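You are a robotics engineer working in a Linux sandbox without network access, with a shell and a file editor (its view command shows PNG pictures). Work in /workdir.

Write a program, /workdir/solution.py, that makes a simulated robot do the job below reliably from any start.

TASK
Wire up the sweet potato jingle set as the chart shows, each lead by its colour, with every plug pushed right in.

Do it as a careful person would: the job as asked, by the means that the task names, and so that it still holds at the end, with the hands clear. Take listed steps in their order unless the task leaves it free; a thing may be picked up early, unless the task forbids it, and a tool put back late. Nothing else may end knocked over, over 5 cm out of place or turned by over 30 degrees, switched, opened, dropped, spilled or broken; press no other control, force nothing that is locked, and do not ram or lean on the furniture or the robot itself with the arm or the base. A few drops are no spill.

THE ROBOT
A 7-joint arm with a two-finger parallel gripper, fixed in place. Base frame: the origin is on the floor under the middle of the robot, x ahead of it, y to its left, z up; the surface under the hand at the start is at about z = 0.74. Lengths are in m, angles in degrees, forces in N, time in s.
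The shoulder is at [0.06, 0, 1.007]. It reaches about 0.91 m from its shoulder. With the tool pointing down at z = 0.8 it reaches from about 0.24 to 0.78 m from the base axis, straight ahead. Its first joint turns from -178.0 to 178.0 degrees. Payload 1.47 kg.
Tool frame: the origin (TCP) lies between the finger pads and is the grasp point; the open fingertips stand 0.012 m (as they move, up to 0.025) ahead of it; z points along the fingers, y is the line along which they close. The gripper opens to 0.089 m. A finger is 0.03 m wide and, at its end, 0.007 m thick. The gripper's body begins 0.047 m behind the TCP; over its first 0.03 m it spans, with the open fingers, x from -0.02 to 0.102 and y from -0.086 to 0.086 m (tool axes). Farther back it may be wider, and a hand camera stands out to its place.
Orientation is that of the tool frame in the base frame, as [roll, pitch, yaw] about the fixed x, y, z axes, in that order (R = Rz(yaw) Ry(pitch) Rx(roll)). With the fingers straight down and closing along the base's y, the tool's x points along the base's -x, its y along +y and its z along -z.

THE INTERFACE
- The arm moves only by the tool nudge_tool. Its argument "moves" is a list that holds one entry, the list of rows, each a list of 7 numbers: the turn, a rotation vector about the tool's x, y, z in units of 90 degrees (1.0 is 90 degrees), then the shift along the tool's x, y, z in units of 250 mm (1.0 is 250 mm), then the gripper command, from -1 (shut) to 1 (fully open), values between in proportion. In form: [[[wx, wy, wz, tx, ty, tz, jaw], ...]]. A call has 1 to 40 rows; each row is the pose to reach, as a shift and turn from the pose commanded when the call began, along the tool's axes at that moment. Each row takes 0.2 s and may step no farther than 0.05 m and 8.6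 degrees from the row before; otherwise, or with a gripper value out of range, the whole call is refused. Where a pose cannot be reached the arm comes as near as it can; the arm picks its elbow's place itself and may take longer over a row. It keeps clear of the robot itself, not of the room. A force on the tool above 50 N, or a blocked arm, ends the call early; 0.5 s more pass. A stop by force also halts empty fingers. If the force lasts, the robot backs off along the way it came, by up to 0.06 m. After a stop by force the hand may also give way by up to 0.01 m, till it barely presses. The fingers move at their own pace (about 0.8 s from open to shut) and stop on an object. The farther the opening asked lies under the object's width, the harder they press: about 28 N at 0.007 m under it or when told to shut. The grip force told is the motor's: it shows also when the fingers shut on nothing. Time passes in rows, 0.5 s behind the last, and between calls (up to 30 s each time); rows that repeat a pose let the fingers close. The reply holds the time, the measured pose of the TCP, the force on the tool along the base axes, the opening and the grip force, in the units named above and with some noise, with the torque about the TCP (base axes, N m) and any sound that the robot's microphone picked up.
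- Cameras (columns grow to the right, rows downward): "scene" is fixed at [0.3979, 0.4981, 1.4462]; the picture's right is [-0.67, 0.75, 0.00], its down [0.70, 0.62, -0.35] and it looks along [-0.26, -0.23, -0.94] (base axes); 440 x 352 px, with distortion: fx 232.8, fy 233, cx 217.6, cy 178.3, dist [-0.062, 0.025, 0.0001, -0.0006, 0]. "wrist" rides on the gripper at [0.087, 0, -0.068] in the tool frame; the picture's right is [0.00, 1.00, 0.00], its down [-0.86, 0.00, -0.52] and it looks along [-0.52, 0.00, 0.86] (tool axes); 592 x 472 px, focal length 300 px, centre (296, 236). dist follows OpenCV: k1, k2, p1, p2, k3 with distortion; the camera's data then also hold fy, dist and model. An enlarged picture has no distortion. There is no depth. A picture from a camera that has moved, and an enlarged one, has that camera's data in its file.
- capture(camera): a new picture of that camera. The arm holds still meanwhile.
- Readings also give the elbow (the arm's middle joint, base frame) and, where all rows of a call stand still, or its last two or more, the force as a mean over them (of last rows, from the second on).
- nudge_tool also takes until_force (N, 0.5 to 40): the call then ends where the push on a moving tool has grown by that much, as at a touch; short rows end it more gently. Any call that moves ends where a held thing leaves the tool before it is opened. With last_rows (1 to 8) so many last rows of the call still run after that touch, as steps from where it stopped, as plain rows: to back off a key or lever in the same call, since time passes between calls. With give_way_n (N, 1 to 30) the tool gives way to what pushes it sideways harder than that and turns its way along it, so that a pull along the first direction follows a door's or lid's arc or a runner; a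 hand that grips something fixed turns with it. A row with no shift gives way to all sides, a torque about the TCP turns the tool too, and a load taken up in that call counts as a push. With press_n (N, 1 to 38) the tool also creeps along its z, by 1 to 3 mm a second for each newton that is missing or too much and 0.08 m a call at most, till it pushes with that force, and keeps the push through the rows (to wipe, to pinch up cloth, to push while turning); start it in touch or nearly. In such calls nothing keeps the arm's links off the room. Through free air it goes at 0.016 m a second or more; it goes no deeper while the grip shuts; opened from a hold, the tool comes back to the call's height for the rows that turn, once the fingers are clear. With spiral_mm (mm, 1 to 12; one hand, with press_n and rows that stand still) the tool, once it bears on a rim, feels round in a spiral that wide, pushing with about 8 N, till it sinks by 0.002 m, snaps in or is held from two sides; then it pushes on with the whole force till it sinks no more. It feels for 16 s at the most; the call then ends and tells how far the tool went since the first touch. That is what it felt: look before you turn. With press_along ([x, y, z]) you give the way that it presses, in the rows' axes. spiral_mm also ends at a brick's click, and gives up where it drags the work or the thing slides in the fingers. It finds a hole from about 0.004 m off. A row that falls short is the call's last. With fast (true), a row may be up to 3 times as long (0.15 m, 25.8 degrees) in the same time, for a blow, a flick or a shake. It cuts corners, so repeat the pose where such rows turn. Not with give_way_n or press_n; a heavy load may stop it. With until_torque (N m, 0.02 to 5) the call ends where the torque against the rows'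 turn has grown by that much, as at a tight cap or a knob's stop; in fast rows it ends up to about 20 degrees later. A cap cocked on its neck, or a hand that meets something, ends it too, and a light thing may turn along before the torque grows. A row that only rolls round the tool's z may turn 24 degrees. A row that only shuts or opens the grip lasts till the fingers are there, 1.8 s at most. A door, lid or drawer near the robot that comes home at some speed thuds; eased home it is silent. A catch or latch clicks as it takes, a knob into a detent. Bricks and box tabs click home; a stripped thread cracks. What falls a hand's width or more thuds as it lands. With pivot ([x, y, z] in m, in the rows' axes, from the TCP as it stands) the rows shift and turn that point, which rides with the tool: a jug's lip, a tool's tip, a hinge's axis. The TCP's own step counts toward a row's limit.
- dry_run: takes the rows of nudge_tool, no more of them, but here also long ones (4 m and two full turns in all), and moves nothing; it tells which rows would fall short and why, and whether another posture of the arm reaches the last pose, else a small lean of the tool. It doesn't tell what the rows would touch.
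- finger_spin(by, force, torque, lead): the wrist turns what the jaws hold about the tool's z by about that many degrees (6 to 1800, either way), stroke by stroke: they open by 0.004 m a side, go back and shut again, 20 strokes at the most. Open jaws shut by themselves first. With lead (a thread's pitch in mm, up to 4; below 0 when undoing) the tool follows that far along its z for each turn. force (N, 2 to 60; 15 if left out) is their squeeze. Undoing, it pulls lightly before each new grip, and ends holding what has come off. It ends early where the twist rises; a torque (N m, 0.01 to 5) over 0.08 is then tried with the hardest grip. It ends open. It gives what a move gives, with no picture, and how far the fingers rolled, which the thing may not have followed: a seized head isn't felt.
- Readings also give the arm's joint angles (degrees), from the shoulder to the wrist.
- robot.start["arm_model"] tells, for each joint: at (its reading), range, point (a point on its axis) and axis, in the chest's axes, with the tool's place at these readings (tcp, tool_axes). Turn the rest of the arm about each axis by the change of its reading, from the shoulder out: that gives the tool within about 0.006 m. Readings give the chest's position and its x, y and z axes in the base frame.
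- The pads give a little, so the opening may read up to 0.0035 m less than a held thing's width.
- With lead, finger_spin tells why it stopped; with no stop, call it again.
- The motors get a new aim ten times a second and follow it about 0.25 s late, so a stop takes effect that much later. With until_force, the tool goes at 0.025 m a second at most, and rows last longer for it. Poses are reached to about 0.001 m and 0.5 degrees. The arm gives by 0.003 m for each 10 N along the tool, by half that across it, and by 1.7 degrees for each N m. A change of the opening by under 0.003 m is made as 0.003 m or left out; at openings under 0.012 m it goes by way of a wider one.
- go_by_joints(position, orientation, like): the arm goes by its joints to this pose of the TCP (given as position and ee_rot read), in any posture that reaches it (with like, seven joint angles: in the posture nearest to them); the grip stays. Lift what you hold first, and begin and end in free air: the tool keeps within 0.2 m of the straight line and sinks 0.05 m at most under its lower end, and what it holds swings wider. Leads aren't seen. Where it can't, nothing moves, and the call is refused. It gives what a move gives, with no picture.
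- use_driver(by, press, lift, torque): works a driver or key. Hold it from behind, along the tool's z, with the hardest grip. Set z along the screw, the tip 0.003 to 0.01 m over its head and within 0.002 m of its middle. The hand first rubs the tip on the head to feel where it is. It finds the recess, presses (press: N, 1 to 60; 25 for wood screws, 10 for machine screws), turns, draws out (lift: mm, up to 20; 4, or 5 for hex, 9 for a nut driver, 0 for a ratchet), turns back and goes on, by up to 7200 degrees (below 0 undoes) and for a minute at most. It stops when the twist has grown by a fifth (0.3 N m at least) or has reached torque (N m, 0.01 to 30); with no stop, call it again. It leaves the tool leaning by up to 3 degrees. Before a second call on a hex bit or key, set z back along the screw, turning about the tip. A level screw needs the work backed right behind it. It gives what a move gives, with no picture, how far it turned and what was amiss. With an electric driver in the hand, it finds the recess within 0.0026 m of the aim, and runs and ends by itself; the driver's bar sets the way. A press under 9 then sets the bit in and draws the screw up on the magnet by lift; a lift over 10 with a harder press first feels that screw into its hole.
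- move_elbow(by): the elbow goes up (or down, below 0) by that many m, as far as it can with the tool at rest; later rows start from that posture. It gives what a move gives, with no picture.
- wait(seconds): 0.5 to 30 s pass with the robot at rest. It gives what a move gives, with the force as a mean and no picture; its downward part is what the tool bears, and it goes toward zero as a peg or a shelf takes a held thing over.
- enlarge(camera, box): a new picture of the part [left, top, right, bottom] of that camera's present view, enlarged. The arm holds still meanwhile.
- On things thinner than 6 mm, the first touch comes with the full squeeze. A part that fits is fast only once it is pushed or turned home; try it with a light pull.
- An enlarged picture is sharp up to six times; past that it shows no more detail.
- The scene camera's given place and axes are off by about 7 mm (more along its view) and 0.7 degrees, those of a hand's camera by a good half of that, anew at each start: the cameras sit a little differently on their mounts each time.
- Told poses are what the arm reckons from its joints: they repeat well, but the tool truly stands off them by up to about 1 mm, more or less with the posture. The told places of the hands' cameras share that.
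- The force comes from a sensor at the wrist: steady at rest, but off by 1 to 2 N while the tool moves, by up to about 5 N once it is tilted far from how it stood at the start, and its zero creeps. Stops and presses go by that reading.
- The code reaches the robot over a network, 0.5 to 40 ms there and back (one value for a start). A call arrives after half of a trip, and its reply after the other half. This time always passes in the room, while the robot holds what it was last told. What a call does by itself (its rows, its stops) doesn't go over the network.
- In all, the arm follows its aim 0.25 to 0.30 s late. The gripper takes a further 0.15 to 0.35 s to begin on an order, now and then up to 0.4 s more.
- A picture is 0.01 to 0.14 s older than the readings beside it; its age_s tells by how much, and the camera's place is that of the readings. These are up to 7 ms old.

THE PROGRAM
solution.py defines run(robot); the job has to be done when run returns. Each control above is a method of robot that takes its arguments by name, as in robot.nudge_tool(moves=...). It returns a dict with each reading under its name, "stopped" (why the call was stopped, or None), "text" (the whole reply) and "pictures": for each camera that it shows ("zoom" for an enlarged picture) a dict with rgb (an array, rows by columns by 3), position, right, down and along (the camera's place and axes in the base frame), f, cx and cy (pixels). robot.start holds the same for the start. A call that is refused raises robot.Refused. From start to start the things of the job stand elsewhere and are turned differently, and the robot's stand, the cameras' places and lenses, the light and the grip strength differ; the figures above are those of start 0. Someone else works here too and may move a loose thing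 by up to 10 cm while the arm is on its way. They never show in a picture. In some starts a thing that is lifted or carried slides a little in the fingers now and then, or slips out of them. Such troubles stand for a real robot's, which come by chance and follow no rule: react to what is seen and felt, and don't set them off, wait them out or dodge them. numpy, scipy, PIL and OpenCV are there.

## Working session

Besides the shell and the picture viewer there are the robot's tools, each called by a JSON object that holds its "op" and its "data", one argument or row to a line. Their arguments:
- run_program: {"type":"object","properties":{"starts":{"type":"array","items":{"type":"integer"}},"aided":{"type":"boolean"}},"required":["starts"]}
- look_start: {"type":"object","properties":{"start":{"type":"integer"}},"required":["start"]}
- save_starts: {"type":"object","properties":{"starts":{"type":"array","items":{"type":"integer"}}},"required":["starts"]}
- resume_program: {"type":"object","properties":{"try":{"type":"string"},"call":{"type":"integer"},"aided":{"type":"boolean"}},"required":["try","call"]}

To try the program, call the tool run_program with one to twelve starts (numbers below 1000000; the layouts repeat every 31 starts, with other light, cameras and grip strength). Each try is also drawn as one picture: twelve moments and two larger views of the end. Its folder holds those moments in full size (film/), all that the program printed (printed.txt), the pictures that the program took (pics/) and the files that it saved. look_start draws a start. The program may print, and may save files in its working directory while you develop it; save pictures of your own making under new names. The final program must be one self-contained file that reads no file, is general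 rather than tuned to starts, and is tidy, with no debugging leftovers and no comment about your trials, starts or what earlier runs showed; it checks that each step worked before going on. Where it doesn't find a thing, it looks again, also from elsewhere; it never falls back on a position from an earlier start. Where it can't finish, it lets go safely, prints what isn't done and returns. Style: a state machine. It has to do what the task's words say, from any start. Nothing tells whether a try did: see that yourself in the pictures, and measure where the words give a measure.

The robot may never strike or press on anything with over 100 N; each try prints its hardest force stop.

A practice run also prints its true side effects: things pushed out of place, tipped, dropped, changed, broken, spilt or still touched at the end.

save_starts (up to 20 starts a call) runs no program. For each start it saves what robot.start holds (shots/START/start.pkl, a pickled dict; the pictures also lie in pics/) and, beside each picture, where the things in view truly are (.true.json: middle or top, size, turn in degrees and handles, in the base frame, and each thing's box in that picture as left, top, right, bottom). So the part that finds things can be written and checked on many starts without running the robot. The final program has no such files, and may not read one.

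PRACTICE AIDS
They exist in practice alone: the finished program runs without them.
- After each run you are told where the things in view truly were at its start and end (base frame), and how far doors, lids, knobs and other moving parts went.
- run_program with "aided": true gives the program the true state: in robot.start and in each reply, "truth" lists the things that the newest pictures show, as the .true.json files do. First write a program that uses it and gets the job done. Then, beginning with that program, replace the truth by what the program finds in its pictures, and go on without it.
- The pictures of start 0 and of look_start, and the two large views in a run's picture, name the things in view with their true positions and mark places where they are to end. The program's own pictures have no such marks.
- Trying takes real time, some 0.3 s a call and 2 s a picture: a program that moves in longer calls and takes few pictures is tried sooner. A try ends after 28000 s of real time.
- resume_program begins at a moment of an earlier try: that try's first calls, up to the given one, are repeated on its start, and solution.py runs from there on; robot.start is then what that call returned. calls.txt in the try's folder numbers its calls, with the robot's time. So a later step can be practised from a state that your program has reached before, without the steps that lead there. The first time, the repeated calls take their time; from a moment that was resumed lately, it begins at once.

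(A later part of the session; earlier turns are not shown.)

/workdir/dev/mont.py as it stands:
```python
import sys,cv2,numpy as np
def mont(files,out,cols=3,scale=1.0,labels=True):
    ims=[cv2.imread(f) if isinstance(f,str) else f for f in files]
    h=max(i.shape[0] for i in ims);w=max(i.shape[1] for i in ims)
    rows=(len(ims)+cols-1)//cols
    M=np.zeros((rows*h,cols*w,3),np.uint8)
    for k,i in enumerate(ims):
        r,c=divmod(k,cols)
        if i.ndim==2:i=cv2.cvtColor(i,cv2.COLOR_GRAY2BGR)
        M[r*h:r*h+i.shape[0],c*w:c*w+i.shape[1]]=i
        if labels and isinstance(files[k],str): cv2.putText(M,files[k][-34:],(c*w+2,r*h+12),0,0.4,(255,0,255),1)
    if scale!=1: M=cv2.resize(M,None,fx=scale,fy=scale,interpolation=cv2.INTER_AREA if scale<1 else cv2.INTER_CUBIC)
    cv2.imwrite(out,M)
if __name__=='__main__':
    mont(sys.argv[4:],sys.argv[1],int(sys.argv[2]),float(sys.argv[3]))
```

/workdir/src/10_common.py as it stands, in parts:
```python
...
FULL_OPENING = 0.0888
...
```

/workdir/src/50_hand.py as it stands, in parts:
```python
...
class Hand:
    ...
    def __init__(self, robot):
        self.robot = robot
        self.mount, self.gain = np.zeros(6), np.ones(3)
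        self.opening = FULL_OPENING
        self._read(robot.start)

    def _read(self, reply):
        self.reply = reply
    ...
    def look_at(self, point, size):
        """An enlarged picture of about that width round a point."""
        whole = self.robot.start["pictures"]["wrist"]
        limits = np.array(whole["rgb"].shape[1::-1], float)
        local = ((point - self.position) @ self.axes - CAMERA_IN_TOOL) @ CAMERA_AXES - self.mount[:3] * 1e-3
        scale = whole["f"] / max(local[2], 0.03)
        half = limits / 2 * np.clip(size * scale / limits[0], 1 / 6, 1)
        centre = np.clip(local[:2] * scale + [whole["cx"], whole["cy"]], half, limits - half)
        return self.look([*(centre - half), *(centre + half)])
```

```bash
cd /workdir && cat src/60_planning.py src/70_job.py
```

```text
# ---------------------------------------------------------------- planning

HAND_POINTS = np.concatenate([
    grid((-0.016, 0.016), (-0.024, 0.0, 0.024), (0.024, 0.01, -0.01, -0.03)),
    grid((-0.012, 0.012), (-0.031, 0.031), (0.012, 0.0, -0.015)),
    grid((-0.02, 0.0, 0.02), np.linspace(-0.062, 0.062, 7), (-0.045, -0.07, -0.1)),
    grid((0.045, 0.07, 0.102), (-0.02, 0.0, 0.02), (-0.055, -0.095)),
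    grid((-0.063, -0.04), (-0.018, 0.0, 0.018), (-0.088, -0.12)),
    grid((-0.04, 0.0, 0.04), (-0.04, 0.0, 0.04), (-0.13, -0.16, -0.19, -0.22))])


def clearance(units, position, angles):
    """How near the hand at that pose comes to the units."""
    points, nearest = position + HAND_POINTS @ tool_axes(angles).T, []
    for unit in units.values():
        local = unit.local(points)
        boxes = [(0.0, UNIT_DEPTH, unit.width / 2, 0.065), (0.03, 0.05, unit.width / 2 + 0.025, 0.005)]
        for front, back, half, top in boxes + TALL_PARTS.get(unit.name, []):
            beyond = np.maximum([front, -half, -1.0] - local, local - [back, half, top])
            nearest.append((np.linalg.norm(np.maximum(beyond, 0), axis=1) + np.minimum(beyond.max(1), 0)).min())
    return min(nearest)


@dataclass
class Socket:
    """A socket and the colour of the lead that belongs in it."""
    unit: Unit
    index: int
    colour: str
    filled: bool = False
    tries: int = 0

    @property
    def mouth(self):
        return self.unit.socket(self.index)

    @property
    def inward(self):
        return way(self.unit.heading)

    def plug(self, gap=0.0, roll=0.0):
        """A plug in line with the socket, its body that far from the face."""
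        return Plug(self.colour, self.mouth - self.inward * (BODY_HALF[0] + gap), frame(self.unit.heading, 0, roll))

    def pose(self, held, gap, roll, heading):
        """The hand's pose, near that heading, that lines the held plug up with the socket."""
        plug = self.plug(gap, roll)
        axes = plug.axes @ held.axes.T
        angles = angles_of(axes * FLIP)
        angles[0] = heading + wrap(angles[0] - heading)
        return plug.centre - axes @ held.centre, angles

    def stances(self):
        """For each way round that the wrist can turn to this socket: heading, lean, roll and their cost."""
        options = grid(np.arange(self.unit.lean, 31, 2), np.arange(-24, 25, 4))
        costs = 2 * (options[:, 0] - self.unit.lean) + np.abs(options[:, 1]) + options[:, 1] ** 2 / 40
        straight = radial(self.mouth) + wrap(self.unit.heading - radial(self.mouth))
        for heading in (straight, straight + 360.0):
            for index in np.argsort(costs):
                lean, roll = options[index]
                if all(within_reach(*self.pose(usual_hold(lean), gap, roll, heading)) for gap in (-0.01, 0.04)):
                    yield heading, lean, roll, costs[index]
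                    break


def usual_hold(lean, above=0.0015):
    """A plug in the tool's axes, held by its rear so that the fingers end that far above its underside."""
    axes = tool_axes([0.0, lean])
    corners = np.array([[-FINGER_HALF, 0, FINGER_TIP], [FINGER_HALF, 0, FINGER_TIP]]) @ axes.T
    tcp = [BODY_HALF[0] - NOSE_FREE - corners[:, 0].max(), 0.0, above - BODY_HALF[2] - corners[:, 2].min()]
    return Plug("", np.zeros(3), np.eye(3)).seen_from(np.array(tcp), axes)


def grip_pose(plug, lean, above):
    """The hand's pose that takes the plug so, without touching the table."""
    heading, pitch, _ = angles_of(plug.axes)
    angles = np.array([heading, lean + pitch, 0.0])
    axes = tool_axes(angles)
    position = plug.centre - axes @ usual_hold(lean, above).centre
    lowest = position[2] + FINGER_TIP * axes[2, 2] - FINGER_HALF * abs(axes[2, 0])
    angles[0] = wrist_heading(position, heading)
    return position + UP * max(0.0, TABLE_Z + above - lowest), angles


class Table:
    """What lies on a part of the table, as some views show it."""

    def __init__(self, views, plan, units):
        self.plan = plan
        open_ground = units["player"].local(plan.points)[..., 0] < 0.02
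        for unit in units.values():
            open_ground &= ~unit.covers(plan.points)
        self.leads = {colour: mean_seen(plan.layers(views, colour, LYING_Z)) * open_ground for colour in COLOURS}

    def plugs(self, colour):
        return spot_plugs(self.plan, self.leads[colour], colour)

    def cover(self, plug, ahead, left, colours=COLOURS):
        """The area in square mm that leads cover in a rectangle beside a plug."""
        points = grid(np.arange(*ahead, 0.001), np.arange(*sorted(left), 0.001), [0.0]) @ frame(plug.heading).T
        cells = ((plug.centre + points - self.plan.corner) / self.plan.cell)[:, 1::-1]
        return float(np.max([sample(self.leads[colour], cells, 0.0) > 0.3 for colour in colours], 0).sum())

    def crowding(self, plug):
        """How much of other leads lies on the plug, and how much where the fingers go."""
        others = [colour for colour in COLOURS if colour != plug.colour]
        return (self.cover(plug, (-0.022, 0.018), (-0.005, 0.005), others),
                sum(self.cover(plug, (-0.022, 0.014), (side * 0.011, side * 0.024)) for side in (1, -1)))


# ---------------------------------------------------------------- the job

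class Job:
    """The state machine. Each state is a method that returns the next state, or None at the end."""

    def __init__(self, robot):
        self.hand = Hand(robot)
        self.middle = way(heading_of(self.hand.position)) * 0.47
        self.units, self.sockets = {}, []
        self.socket = self.plug = self.held = self.stance = self.top_view = None
        self.above = 0.0

    # -- getting about

    def before_units(self, position, distance, z):
        """The place at height z that is nearest to position and at least that far before the units."""
        player = self.units["player"]
        return at_height(position - way(player.heading) * max(0.0, player.local(position)[0] + distance), z)

    def travel(self, position, angles):
        """Takes the empty hand to a pose, over whatever stands in the way."""
        hand = self.hand
        height = max(hand.position[2], position[2], TABLE_Z + 0.1)
        while self.units and height < TABLE_Z + 0.3 and 0.02 > min(
                clearance(self.units, at_height(place, height), turned)
                for place, turned in zip(np.linspace(hand.position, position, 20), np.linspace(hand.angles, angles, 20))):
            height += 0.02
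        if height > hand.position[2] + 0.01 and hand.position[2] < TABLE_Z + 0.25:
            hand.move(at_height(hand.position, min(height, TABLE_Z + 0.25)))
        over = at_height(position, height if position[2] < TABLE_Z + 0.25 else position[2])
        if not hand.move(over, angles, hold=1) or abs(hand.joints[2]) > 35:
            hand.straighten(at_height(position, max(over[2], TABLE_Z + 0.3)), angles)
        return np.linalg.norm(hand.position - position) < 0.003 or hand.move(position, angles, hold=1)

    # -- learning the scene

    def find_leads(self):
        hand, start = self.hand, heading_of(self.middle)
        hand.move(at_height(hand.position, TABLE_Z + 0.38))
        for swing in (0, 50, -50, 100, -100):
            bearing = start + swing
            for _ in range(4):
                self.travel(*camera_pose(at_height(way(bearing) * 0.45, TABLE_Z), bearing + 180, 83, 0.5))
                gain = wood_gain(hand.look().rgb / hand.gain)
                if gain is None:
                    break
                hand.gain = gain
                plan, view = Plan(way(bearing) * 0.47, 0.45, 0.002), hand.look()
                table, wood = (mean_seen(plan.layers([view], name, TABLE_Z)) for name in ("table", "wood"))
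                strewn = (cv2.blur(table, (21, 21)) > 0.75) & (wood < 0.5)
                if strewn.sum() < 100:
                    break
                self.middle = plan.points[strewn].mean(0)
                note("middle", self.middle, strewn.sum())  #dev
                if abs(wrap(heading_of(self.middle) - bearing)) < 10:
                    return self.calibrate
                bearing = heading_of(self.middle)
        return self.finish

    def calibrate(self):
        hand, bearing = self.hand, heading_of(self.middle)
        for shift, turn in ((8, 270), (-8, 90), (20, 270), (-20, 90)):
            hand.opening = FULL_OPENING
            self.travel(at_height(frame(shift) @ self.middle * 0.95, TABLE_Z + 0.1), (bearing + turn, -10, 0))
            shots = [(hand.look((86, 136, 506, 472)), hand.width)]
            hand.set_opening(0.014)
            shots.append((hand.look((206, 230, 386, 374)), hand.width))
            mount = fit_mount(shots)
            note("mount", mount)  #dev
            if mount is not None:
                hand.mount, hand.opening = mount, FULL_OPENING
                return self.survey
        return self.finish

    def survey(self):
        bearing, views = heading_of(self.middle), []
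        for spots in (((-3, -30), (8, -10), (28, 5)), ((40, 20), (-15, -40)), ((20, -20), (-25, -45))):
            for place, heading in spots:
                self.travel(at_height(way(bearing + place) * 0.43, TABLE_Z + 0.29), (bearing + 360 + heading, 24, 0))
                views.append(self.hand.look())
                keep("u", views[-1])  #dev
            units = find_units(views, bearing)
            if len(units) == len(jingle_set()):
                self.units = units
                row = units["battery"].face + units["sensor"].face - units["speaker"].face - units["lantern"].face
                for unit in units.values():
                    unit.heading = heading_of(row) - 90.0
                if all(self.measure(units[unit.name]) for unit in jingle_set()):
                    return self.study_chart
        return self.finish

    def measure(self, unit):
        face, heading = unit.face, unit.heading
        for turn, dip, reach in ((0, 35, 0.022), (-15, 30, 0.03), (15, 45, 0.03)):
            unit.face, unit.heading = face, heading
            self.travel(*camera_pose(face, heading + turn, dip, 0.25))
            found = refine_unit(self.hand.look_at(face, unit.width + 0.08), unit, min(reach, 0.09 / len(unit.rings)))
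            keep(unit.name, face=face, heading=heading, mount=self.hand.mount, gain=self.hand.gain); note(unit.name, found, unit.face, round(unit.heading, 1))  #dev
            if found:
                return True
        return False

    def study_chart(self):
        player = self.units["player"]
        chart = player.face + way(player.heading) * 0.21 + UP * 0.07
        for turn, dip in ((0, 32), (-10, 40), (10, 25), (20, 35)):
            self.travel(*camera_pose(chart, player.heading + turn, dip, 0.42))
            colours = read_chart(self.hand.look_at(chart, 0.4), player)
            keep("chart", mount=self.hand.mount, gain=self.hand.gain); note("chart", colours)  #dev
            if colours:
                for index, (name, colour) in enumerate(zip(CHART_ROWS, colours)):
                    self.sockets += [Socket(self.units[name], 0, colour), Socket(player, index, colour)]
                return self.choose
        return self.finish

    # -- taking a plug

    def overview(self):
        hand, player = self.hand, self.units["player"]
        inward = way(player.heading)
        hand.opening = FULL_OPENING
        under = at_height(player.face - inward * min(0.3, player.face @ inward - 0.39), TABLE_Z)
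        self.travel(*camera_pose(under, player.heading + 180, 82, 0.52))
        views = [hand.look(box) for box in ((0, 20, 320, 276), (272, 20, 592, 276))]
        for view in views: keep("t", view, units={k: (u.face, u.heading) for k, u in self.units.items()})  #dev
        return Table(views, Plan(player.face - inward * 0.17, 0.48, 0.0015), self.units), views[0]

    def loose_plugs(self, table, view, colour):
        seated = [view.on_level(view.project(socket.plug().centre), LYING_Z)
                  for socket in self.sockets if socket.filled and socket.colour == colour]
        plugs = [plug for plug in table.plugs(colour) if all(flat_distance(plug.centre, s) > 0.015 for s in seated)]
        return plugs[:2 - len(seated)]

    def best_stance(self, socket, plug):
        start = wrist_heading(plug.centre, plug.heading)
        return min(((cost + abs(heading - start) / 6, heading, lean, roll)
                    for heading, lean, roll, cost in socket.stances()))

    def choose(self):
        if all(socket.filled for socket in self.sockets):
            return self.review
        table, view = self.overview()
        options = []
        for rank, colour in enumerate(ORDER):
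            empty = [socket for socket in self.sockets if socket.colour == colour and not socket.filled]
            if not empty or empty[0].tries >= MOST_TRIES:
                continue
            socket = empty[0]
            for plug in self.loose_plugs(table, view, colour):
                _, _, lean, _ = self.best_stance(socket, plug)
                on_top, beside = table.crowding(plug)
                cost = (rank + 5 * len(empty) + 4 * socket.tries + min(on_top, 20) + min(beside / 10, 6)
                        + 20 * (clearance(self.units, *grip_pose(plug, lean, 0.002)) < 0.003)
                        + 5 * flat_distance(plug.centre, socket.mouth))
                note("option", colour, socket.unit.name, plug.centre, round(plug.heading), "s%.2f" % plug.score, on_top, beside, "cost %.1f" % cost)  #dev
                options.append((cost, socket, plug))
        if not options:
            return self.finish
        _, self.socket, self.plug = min(options, key=lambda option: option[0])
        self.socket.tries += 1
        return self.inspect

    def inspect(self):
        hand, guess = self.hand, self.plug
        self.travel(*camera_pose(guess.centre, radial(guess.centre) + 180, 88, 0.3))
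        self.top_view = hand.look_at(guess.centre, 0.16)
        keep("top_" + guess.colour, self.top_view)  #dev
        table = Table([self.top_view], Plan(guess.centre, 0.08, 0.001), self.units)
        plugs = self.loose_plugs(table, self.top_view, guess.colour)
        if not plugs:
            return self.choose
        nearest = min(plugs, key=lambda plug: flat_distance(plug.centre, guess.centre))
        self.plug, found = fit_plug([self.top_view], nearest, (5, 5, 0.3, 0.3, 0.5, 10))
        report("top", self.plug, found, table.crowding(self.plug))  #dev
        if found < 0.4:
            return self.choose
        self.above = 0.005 if table.crowding(self.plug)[1] > 5 else 0.0015
        self.stance = self.best_stance(self.socket, self.plug)[1:]
        note("stance", self.socket.unit.name, self.stance, list(self.socket.stances()))  #dev
        return self.grasp

    def grasp(self):
        hand, lean = self.hand, self.stance[1]
        position, angles = grip_pose(self.plug, lean, self.above)
        hand.opening = 0.028
        if not self.travel(position + UP * 0.045, angles):
            return self.choose
        view = hand.look_at(self.plug.centre, 0.09)
        keep("hov_" + self.plug.colour, view)  #dev
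        self.plug, found = fit_plug([self.top_view, view], self.plug, (5, 5, 5, 0.5, 3, 10))
        report("hover", self.plug, found)  #dev
        if found < 0.6:
            return self.choose
        position, angles = grip_pose(self.plug, lean, self.above)
        angles[0] = hand.angles[0] + wrap(angles[0] - hand.angles[0])
        if clearance(self.units, position, angles) < 0.002:
            return self.choose
        hand.move(position + UP * 0.018, angles, step=0.015)
        hand.settle(position, angles, until_force=6)
        hand.set_opening(0.0)
        if abs(hand.width - 0.0135) > 0.002:
            return self.let_go
        self.held = self.plug.seen_from(hand.position, hand.axes)
        self.held.centre[1] = 0.0
        self.held.axes = usual_hold(lean).axes
        return self.carry if self.check_hold() else self.let_go

    def check_hold(self):
        """Looks how the plug sits in the fingers; tells whether it is still well held."""
        hand = self.hand
        if hand.width < 0.01:
            return False
        view = hand.look_at(self.held.placed_at(hand.position, hand.axes).along(0.008), 0.075)
        keep("held_" + self.held.colour, view, held=(self.held.centre, self.held.axes), mouth=self.socket.mouth)  #dev
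        plug, found = fit_plug([view], self.held.placed_at(view.tcp, view.tool_axes), (1, 0.3, 1, 0.1, 2, 0.2))
        report("held", plug, found)  #dev
        if found > 0.5:
            self.held = plug.seen_from(view.tcp, view.tool_axes)
        return found > 0.5

    def carry(self):
        hand, (heading, _, roll) = self.hand, self.stance
        position, angles = self.socket.pose(self.held, PIN_LENGTH[self.held.colour] + 0.01, roll, heading)
        start, height = hand.angles.copy(), TABLE_Z + 0.11
        path = [(hand.position + UP * 0.02, start), (self.before_units(hand.position, 0.1, height), start),
                (self.before_units(position, 0.1, height), angles),
                (position - self.socket.inward * 0.005 + UP * 0.025, angles), (position, angles)]
        for pose in path:
            if not hand.move(*pose, step=0.02, until_force=8):
                return self.let_go
        return self.push

    def push(self):
        hand, socket, (heading, _, roll) = self.hand, self.socket, self.stance
        if not self.check_hold():
            return self.let_go
        hand.settle(*socket.pose(self.held, PIN_LENGTH[socket.colour] + 0.003, roll, heading))
        hand.move(hold=4, press_n=36, press_along=[float(v) for v in socket.inward @ hand.axes], spiral_mm=4)
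        plug = self.held.placed_at(hand.position, hand.axes); note("pushed", (plug.along(BODY_HALF[0]) - socket.mouth) @ frame(heading) * 1e3)  #dev
        return self.release

    def release(self):
        hand, socket, (heading, _, roll) = self.hand, self.socket, self.stance
        hand.move(hold=2)
        self.check_hold()  #dev
        hand.set_opening(0.028)
        hand.move(hand.position + UP * 0.04 - socket.inward * 0.01, step=0.015)
        view = hand.look_at(socket.plug().centre, 0.08)
        keep("seat_" + socket.colour, view, mouth=socket.mouth, heading=heading, roll=roll)  #dev
        plug, found = fit_plug([view], socket.plug(0.001, roll), (5, 1, 0.1, 10, 1, 2))
        gap = (socket.mouth - plug.along(BODY_HALF[0])) @ socket.inward
        report("seat", plug, found, "gap %.1f" % (gap * 1e3))  #dev
        socket.filled = found > 0.5 and gap < 0.003
        hand.move(self.before_units(hand.position, 0.1, TABLE_Z + 0.17))
        return self.choose

    def let_go(self):
        hand = self.hand
        hand.set_opening(0.028)
        hand.move(hand.position + UP * 0.08, step=0.02)
        return self.choose

    def review(self):
        return self.finish

    def finish(self):
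        if self.units:
            self.overview()
        for socket in self.sockets:
            if not socket.filled:
                print(f"Not done: the {socket.colour} lead is not plugged into the {socket.unit.name}.")


def run(robot):
    state = Job(robot).find_leads
    while state is not None:
        note("==", state.__name__)  #dev
        state = state()
```

```bash
cd /workdir && cat dev/build.py dev/wrap.py dev/x_push.py dev/util.py dev/lg.sh
```

```text
"""build.py final | dev [extra.py]"""
import glob,sys,re
src=''.join(open(f).read() for f in sorted(glob.glob('/workdir/src/[0-9]*.py')))
if sys.argv[1]=='final': src=''.join(l for l in src.splitlines(True) if not l.rstrip().endswith('#dev'))
else: src+=''.join('\n'+open(f).read() for f in sys.argv[2:])+open('/workdir/dev/wrap.py').read()
compile(src,'solution.py','exec'); open('/workdir/solution.py','w').write(src); print(len(src.splitlines()),'lines')


# ================================================================ development wrapper
import pickle, time, traceback
np.set_printoptions(precision=4, suppress=True, linewidth=250, legacy='1.25')
DEV = dict(n=0, pics=0, truth=None, t0=time.time())
def note(*a):
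    with open("log.txt", "a") as f: print(*a, file=f)
def keep(name, view=None, **extra):
    p = dict(DEV["pic"] if view is None else view.picture); p.update(extra)
    if view is not None: p.update(mount=view.mount, gain=view.gain)
    DEV["pics"] += 1; name = "k%03d_%s" % (DEV["pics"], name)
    cv2.imwrite(name + ".png", p.pop("rgb")[:, :, ::-1]); pickle.dump(p, open(name + ".pkl", "wb")); note("   [pic", name + "]")
def truth_plugs(colour):
    return [(np.array(t["centre"]), t["yaw"] + 90, t.get("tilt")) for t in DEV["truth"] or [] if t["name"] == colour + " plug" and "yaw" in t]
def report(tag, plug, found, *more):
    T = truth_plugs(plug.colour); a = angles_of(plug.axes); e = ""
    if T:
        c, h, tilt = min(T, key=lambda t: np.linalg.norm(t[0] - plug.centre))
        e = "err %.1f %.1f %.1f h%.1f tilt%s" % (*(plug.along((PIN_LENGTH[plug.colour] - .0095) / 2) - c) @ frame(h) * 1e3, wrap(a[0] - h), tilt)
    note(">", tag, plug.colour, plug.centre, "a %.0f %.1f %.0f" % tuple(a), "q%.2f" % found, "ch", fit_plug.dbg[0].round(1), e, *more)
class Spy:
    def __init__(s, r): s.r = r; s.start = r.start; s.Refused = r.Refused; s.last = r.start
    def __getattr__(s, name):
        def call(**kw):
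            DEV["n"] += 1
            r = getattr(s.r, name)(**kw)
            if name in ("capture", "enlarge"):
                DEV["truth"] = r.get("truth")
                for p in r["pictures"].values(): p.update(truth=r.get("truth"), width=s.last["width"]); DEV["pic"] = p
            elif name == "dry_run": note("  #%d dry" % DEV["n"], {k: v for k, v in r.items() if k != "pictures"})
            else:
                s.last = r; a = angles_of(Rotation.from_euler("xyz", r["ee_rot"], degrees=True).as_matrix() * FLIP)
                note("  #%d t%.0f/%.0f" % (DEV["n"], r["t"], time.time() - DEV["t0"]), "%.4f %.4f %.4f" % tuple(r["position"]), "a %.0f %.0f %.0f" % tuple(a), "F %.0f %.0f %.0f" % tuple(np.array(r["force"]) @ frame(a[0])),
                     "w%.1f" % (r["width"] * 1e3), "q", *[round(q) for q in r["joint angles"]], *["%s=%s" % (k, v) for k, v in kw.items() if k not in ("moves", "press_along")], r["stopped"] or "",
                     *[l for l in r["text"].split("\n") if "sound" in l or "heard" in l or "short" in l])
            return r
        return call
_run = run
def run(robot):
    try: _run(Spy(robot))
    except Exception:
        note(traceback.format_exc()); print(traceback.format_exc()[-400:])
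def run(robot):
    hand=Hand(robot); hand.opening=0.; hand.mount=np.r_[np.array([.21,1.86,-1.05])+np.array([-.4,0,-1.6])@CAMERA_AXES,.13,.23,-.09]; hand.gain=np.array([.91,.89,.82])
    u=jingle_set()[2]; u.face=np.array([.3872,.5288,SOCKET_Z]); u.heading=45.; s=Socket(u,1,'green'); held=usual_hold(3); held.colour='green'
    hand.move(*s.pose(held,.028,0,405),hold=2)
    view=hand.look_at(held.placed_at(hand.position,hand.axes).along(.015),.075); keep('pre',view)
    plug,q=fit_plug([view],held.placed_at(view.tcp,view.tool_axes),(3,.3,.01,.01,.01,.01)); report('held',plug,q); held=plug.seen_from(view.tcp,view.tool_axes)
    m=find_ring(view,s.mouth,45,JACK_RING,.005,.0064); note('ring',find_ring.dbg,None if m is None else (m-s.mouth)@frame(45)*1e3)
    if m is not None: u.face=u.face+m-s.mouth
    def st(tag):
        p=held.placed_at(hand.position,hand.axes); e=(p.along(BODY_HALF[0])-s.mouth)@frame(45); note('!',tag,(e*1e3).round(1),angles_of(p.axes).round(1),(hand.force@frame(45)).round(1),'snap' in hand.reply['text']); return -e[0]
    hand.move(*s.pose(held,.017,0,405),hold=2,step=.01); st('near')
    hand.move(*s.pose(held,0,0,405),step=.002,until_force=5); g=st('touch')
    for k in range(12):
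        hand.move(*s.pose(held,g-.003,0,405),hold=1); g=st('step')
        if 'snap' in hand.reply['text'] or hand.force@s.inward<-38: break
    hand.look(); note(truth_plugs('green'))
    for k in range(4):
        hand.move(*s.pose(held,g-hand.force@s.inward*.0003,0,405),hold=1); g=st('ease')
    hand.set_opening(.028); hand.move(hand.position+UP*.03); keep('seat',hand.look_at(s.plug().centre,.08)); note(truth_plugs('green'))
import glob,pickle,json,os,sys,numpy as np,cv2
sys.path.insert(0,'/workdir/dev')
from mont import mont
np.set_printoptions(precision=2,suppress=True,linewidth=200)
def lib(g,upto=99):
    for f in sorted(glob.glob('/workdir/src/[0-9]*.py')):
        if int(os.path.basename(f)[:2])<=upto: exec(compile(open(f).read(),f,'exec'),g)
def pk(f): return pickle.load(open(f,'rb'))
def pic(f):
    f=f.rsplit('.',1)[0]; p=json.load(open(f+'.json')); p['rgb']=cv2.imread(f+'.png')[:,:,::-1].copy(); return p
def kp(f):
    f=sorted(glob.glob(f.rsplit('.p',1)[0]+'.pkl'))[0][:-4]; p=pk(f+'.pkl'); p['rgb']=cv2.imread(f+'.png')[:,:,::-1].copy(); p['file']=f; return p
def note(*a): pass
def keep(*a,**k): pass
def bgr(v,k=1): return np.clip(v.rgb[:,:,::-1]*k,0,255).astype(np.uint8).copy()
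# condensed log
grep -E '^>|^stance|^pushed|spiral|Traceback|Error|^== (let_go|shift|drag|review|reseat|put)|stopp|reach|force of|^!' $1/log.txt | sed -e 's/press_n=.. spiral_mm=4//' -e 's/ \+/ /g' -e 's/\[(.*//' -e 's/ch \[[^]]*\]//' | cut -c1-${2:-210}
```

```bash
cd /workdir && python3 - <<'E'
import re
p='src/50_hand.py'; s=open(p).read()
s=s.replace('''        self.opening = FULL_OPENING
        self._read(robot.start)
''','''        self.opening = FULL_OPENING
        self.whole = robot.capture(camera="wrist")["pictures"]["wrist"]
        self._read(robot.start)
''')
s=s.replace('''        whole = self.robot.start["pictures"]["wrist"]
        limits''','''        whole = self.whole
        limits''')
open(p,'w').write(s)
E
python3 dev/build.py dev dev/x_push.py
```

```text
1184 lines
```

{"op": "resume_program", "data": {
  "try": "runs/013_start0",
  "call": 100,
  "aided": true
}}

```text
start 0: the program ran to its end; ended at 231 s after 18 calls; force stops 0; side effects: none; picture: runs/015_start0/film.png
truly, at the start (base frame, m): red lead middle [0.062, 0.629, 0.743]; red plug middle [0.109, 0.493, 0.747], turned -151.0 degrees; red plug middle [0.155, 0.518, 0.747], turned -151.0 degrees; green lead middle [0.548, 0.313, 0.743]; green plug middle [0.419, 0.359, 0.747], turned 75.0 degrees; green plug middle [0.433, 0.41, 0.747], turned 75.0 degrees; blue lead middle [0.16, 0.653, 0.743]; blue plug middle [0.253, 0.539, 0.747], turned -131.0 degrees; blue plug middle [0.287, 0.578, 0.747], turned -131.0 degrees; yellow lead middle [0.462, 0.134, 0.743]; yellow plug middle [0.365, 0.241, 0.747], turned 32.0 degrees; yellow plug middle [0.41, 0.269, 0.747], turned 32.0 degrees
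truly, at the end (base frame, m): red lead middle [0.062, 0.629, 0.743]; red plug middle [0.109, 0.493, 0.747], turned -151.0 degrees; red plug middle [0.155, 0.518, 0.747], turned -151.0 degrees; green lead middle [0.209, 0.535, 0.76]; green plug middle [0.235, 0.667, 0.774], turned -45.0 degrees; green plug middle [0.363, 0.539, 0.774], turned -45.0 degrees; blue lead middle [0.163, 0.656, 0.743]; blue plug middle [0.254, 0.539, 0.747], turned -138.0 degrees; blue plug middle [0.287, 0.578, 0.747], turned -130.0 degrees; yellow lead middle [0.462, 0.134, 0.743]; yellow plug middle [0.41, 0.269, 0.747], turned 32.0 degrees; wiring chart middle [0.565, 0.7, 0.873], turned -41.0 degrees
```

```bash
cd /workdir && cut -c1-220 runs/015_start0/log.txt
```

```text
  #2 t216/5 0.3364 0.5114 0.7946 a 45 3 -0 F -0 1 -0 w13.9 q 43 34 21 104 -18 43 -151 
   [pic k001_pre]
> held green [0.3401 0.515  0.7742] a 45 0.1 -0 q1.00 ch [-1.1  0.1 -0.  -0.  -0.   0.  -0.1] err -0.5 -0.1 0.2 h-0.1 tilt90
ring (35.115337, 0.0142387925, 0.036273237) [0.187  0.0624 0.    ]
  #4 t218/8 0.3446 0.5202 0.7943 a 45 3 -0 F -0 0 -0 w13.9 q 44 36 21 100 -19 44 -151 
! near [-17.2   0.3  -0.1] [44.9  0.1 -0.1] [-0.5  0.2 -0.4] False
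  #5 t220/12 0.3523 0.5278 0.7944 a 45 3 -0 F 3 1 -2 w13.9 q 44 37 21 97 -19 46 -152 until_force=5 stopped in row 7: the force on the tool changed by as much as was asked; the commanded pose now lies on the row's line, a
! touch [-6.4  0.2 -0. ] [44.9  0.  -0.1] [ 2.7  0.8 -1.6] False
  #6 t221/13 0.3525 0.5277 0.7945 a 45 3 0 F -3 0 1 w13.9 q 43 38 21 97 -18 46 -152 
! step [-6.4  0.2 -0. ] [45.  -0.3  0.4] [-2.9  0.2  0.8] False
  #7 t222/14 0.3536 0.5289 0.7944 a 45 3 -0 F -6 0 2 w13.9 q 44 38 21 97 -19 46 -152 
! step [-4.7  0.1 -0. ] [45.1 -0.1 -0.1] [-6.1  0.1  2.1] False
  #8 t223/16 0.3542 0.5296 0.7943 a 45 3 -0 F -12 -1 4 w13.9 q 44 38 21 96 -19 47 -152 
! step [-3.9  0.1 -0.2] [45.1 -0.3 -0.2] [-11.7  -0.9   3.9] False
  #9 t224/17 0.3558 0.5312 0.7944 a 45 3 0 F -12 -1 4 w13.9 q 44 38 21 96 -19 46 -152 
! step [-1.5  0.3  0. ] [45.1  0.1  0.1] [-12.3  -1.1   4. ] False
  #10 t225/18 0.3578 0.5329 0.7944 a 45 3 0 F -13 -0 4 w13.9 q 44 39 21 95 -19 46 -152  heard: snap
! step [1.1 0.1 0. ] [45.1  0.1  0.2] [-13.2  -0.1   4.4] True
[(array([0.235, 0.667, 0.774]), 45.0, 89), (array([0.363, 0.539, 0.774]), 45.0, 90)]
  #12 t226/20 0.3577 0.5330 0.7944 a 45 3 -0 F -5 1 1 w13.9 q 44 39 21 95 -19 46 -152 
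! ease [1.2 0.  0.1] [45.   0.2 -0.3] [-5.4  1.1  1.2] False
  #13 t226/21 0.3576 0.5330 0.7943 a 45 3 -0 F -0 3 -1 w13.9 q 44 38 21 96 -19 46 -152 
! ease [ 1.1  0.1 -0. ] [45.   0.3 -0.2] [-0.4  2.6 -1. ] False
  #14 t228/23 0.3579 0.5329 0.7945 a 45 3 1 F -0 3 -0 w13.9 q 43 39 21 95 -18 46 -153 
! ease [1.1 0.1 0.1] [45.  -0.1  0.5] [-0.4  2.8 -0.5] False
  #15 t228/24 0.3577 0.5330 0.7945 a 45 3 0 F -0 3 -1 w13.9 q 44 39 21 95 -19 46 -152 
! ease [1.1 0.1 0.1] [44.8  0.   0.1] [-0.1  3.1 -0.7] False
  #16 t230/26 0.3582 0.5325 0.7944 a 45 3 -0 F -0 0 -0 w28.1 q 44 39 21 95 -19 47 -152 
  #17 t231/26 0.3584 0.5320 0.8245 a 45 3 -0 F -0 1 0 w28.1 q 43 36 22 94 -18 50 -152 
   [pic k002_seat]
[(array([0.235, 0.667, 0.774]), 45.0, 89), (array([0.363, 0.539, 0.774]), 45.0, 90)]
```

```bash
cd /workdir && ls runs/013_start1 | head -100 | tr '\n' ' '; cat dev/mont.py; ls shots | tr '\n' ' '
```

```text
calls.txt film film.png k001_u.pkl k001_u.png k002_u.pkl k002_u.png k003_u.pkl k003_u.png k004_battery.pkl k004_battery.png k005_sensor.pkl k005_sensor.png k006_player.pkl k006_player.png k007_speaker.pkl k007_speaker.png k008_lantern.pkl k008_lantern.png k009_chart.pkl k009_chart.png k010_t.pkl k010_t.png k011_t.pkl k011_t.png k012_top_blue.pkl k012_top_blue.png k013_hov_blue.pkl k013_hov_blue.png k014_held_blue.pkl k014_held_blue.png k015_held_blue.pkl k015_held_blue.png k016_held_blue.pkl k016_held_blue.png k017_seat_blue.pkl k017_seat_blue.png k018_t.pkl k018_t.png k019_t.pkl k019_t.png k020_top_blue.pkl k020_top_blue.png k021_hov_blue.pkl k021_hov_blue.png k022_held_blue.pkl k022_held_blue.png k023_held_blue.pkl k023_held_blue.png k024_held_blue.pkl k024_held_blue.png k025_seat_blue.pkl k025_seat_blue.png k026_t.pkl k026_t.png k027_t.pkl k027_t.png k028_top_red.pkl k028_top_red.png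 k029_hov_red.pkl k029_hov_red.png k030_held_red.pkl k030_held_red.png k031_held_red.pkl k031_held_red.png k032_held_red.pkl k032_held_red.png k033_seat_red.pkl k033_seat_red.png k034_t.pkl k034_t.png k035_t.pkl k035_t.png k036_top_red.pkl k036_top_red.png k037_hov_red.pkl k037_hov_red.png k038_held_red.pkl k038_held_red.png k039_held_red.pkl k039_held_red.png k040_held_red.pkl k040_held_red.png k041_seat_red.pkl k041_seat_red.png k042_t.pkl k042_t.png k043_t.pkl k043_t.png k044_top_yellow.pkl k044_top_yellow.png k045_hov_yellow.pkl k045_hov_yellow.png k046_t.pkl k046_t.png k047_t.pkl k047_t.png k048_top_green.pkl k048_top_green.png k049_hov_green.pkl import sys,cv2,numpy as np
def mont(files,out,cols=3,scale=1.0,labels=True):
    ims=[cv2.imread(f) if isinstance(f,str) else f for f in files]
    h=max(i.shape[0] for i in ims);w=max(i.shape[1] for i in ims)
    rows=(len(ims)+cols-1)//cols
    M=np.zeros((rows*h,cols*w,3),np.uint8)
    for k,i in enumerate(ims):
        r,c=divmod(k,cols)
        if i.ndim==2:i=cv2.cvtColor(i,cv2.COLOR_GRAY2BGR)
        M[r*h:r*h+i.shape[0],c*w:c*w+i.shape[1]]=i
        if labels and isinstance(files[k],str): cv2.putText(M,files[k][-34:],(c*w+2,r*h+12),0,0.4,(255,0,255),1)
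    if scale!=1: M=cv2.resize(M,None,fx=scale,fy=scale,interpolation=cv2.INTER_AREA if scale<1 else cv2.INTER_CUBIC)
    cv2.imwrite(out,M)
if __name__=='__main__':
    mont(sys.argv[4:],sys.argv[1],int(sys.argv[2]),float(sys.argv[3]))
0 1 10 11 12 13 14 15 16 17 18 19 2 20 21 22 23 24 25 26 27 28 29 3 30 4 5 6 7 8 9 
```

View /workdir/runs/013_start1/film.png

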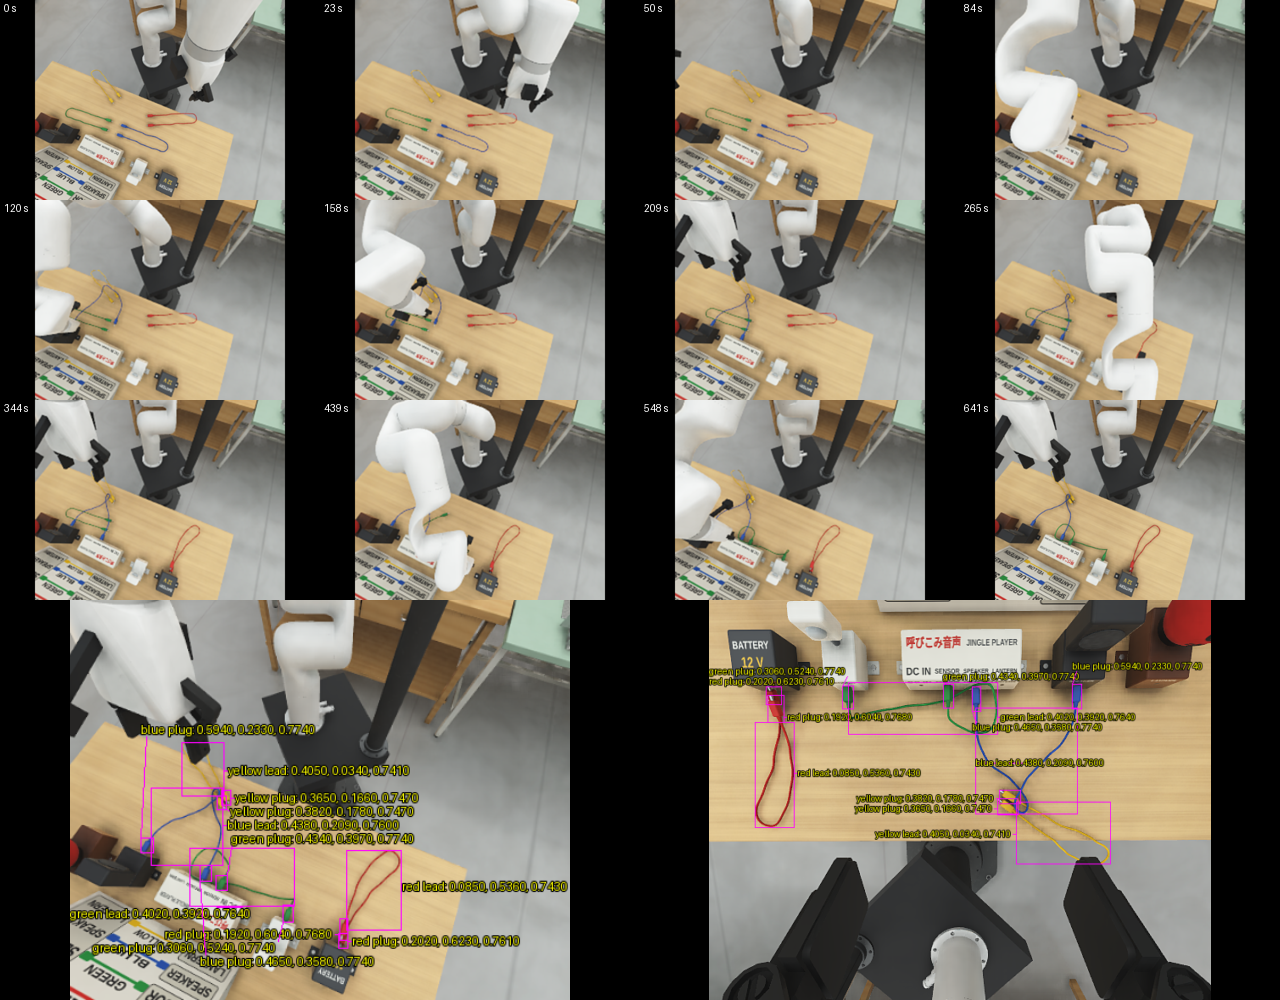

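```bash
cd /workdir && for r in 0 1 6; do echo "--- $r"; grep -B2 -A1 'until_force=6 stopped' runs/013_start$r/log.txt | cut -c1-150 | sed -e 's/ q [-0-9 ]*/ /' | head -24; done
```

```text
--- 0
> hover red [0.1091 0.493  0.7458] a -60 -0.4 1 q0.84 ch [ 0.  -0.5 -1.2  1.1  0.4  0.1 -0.1] err 0.1 0.1 -1.2 h0.7 tilt90
  #198 t411/520 0.1048 0.4999 0.7896 a -61 6 -0 F -1 -0 0 w28.4 
  #199 t413/523 0.1062 0.5018 0.7765 a -60 5 0 F -1 0 2 w28.4 until_force=6 stopped in row 4: the force on the tool changed b
  #200 t415/529 0.1061 0.5005 0.7764 a -60 6 0 F 1 1 2 w13.9 
--- 1
> hover blue [0.3862 0.3    0.7428] a 52 1.1 0 q1.00 ch [-0.2  0.2 -4.2  0.3 -1.2 -0.1  0. ] err -0.9 -0.4 -4.1 h-156.9 tilt90
  #77 t161/194 0.3818 0.2940 0.7855 a 52 4 0 F 0 -0 0 w28.1 
  #78 t163/196 0.3825 0.2948 0.7712 a 52 4 -0 F -0 -0 2 w28.1 until_force=6 stopped in row 4: the force on the tool changed b
  #79 t165/198 0.3825 0.2948 0.7713 a 52 4 -0 F -0 -0 1 w14.1 
--
> hover yellow [0.362  0.1655 0.7442] a 95 -0.0 -2 q0.68 ch [ 0.   0.8 -2.9 -1.8  0.  -0.8  0.1] err 0.5 -0.0 -2.8 h-1.0 tilt90
  #169 t364/484 0.3634 0.1541 0.7906 a 95 14 0 F 0 0 0 w27.8 
  #170 t366/488 0.3647 0.1560 0.7796 a 95 14 -0 F 1 1 3 w27.8 until_force=6 stopped in row 3: the force on the tool changed b
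  #171 t368/495 0.3654 0.1559 0.7803 a 95 14 -1 F -0 1 6 w3.3 
--- 6
```

```bash
cd /workdir && python3 dev/mont.py /tmp/m.png 2 0.9 runs/015_start0/k001_pre.png runs/015_start0/k002_seat.png runs/013_start1/k042_t.png runs/013_start1/k043_t.png
```

```text
(no output)
```

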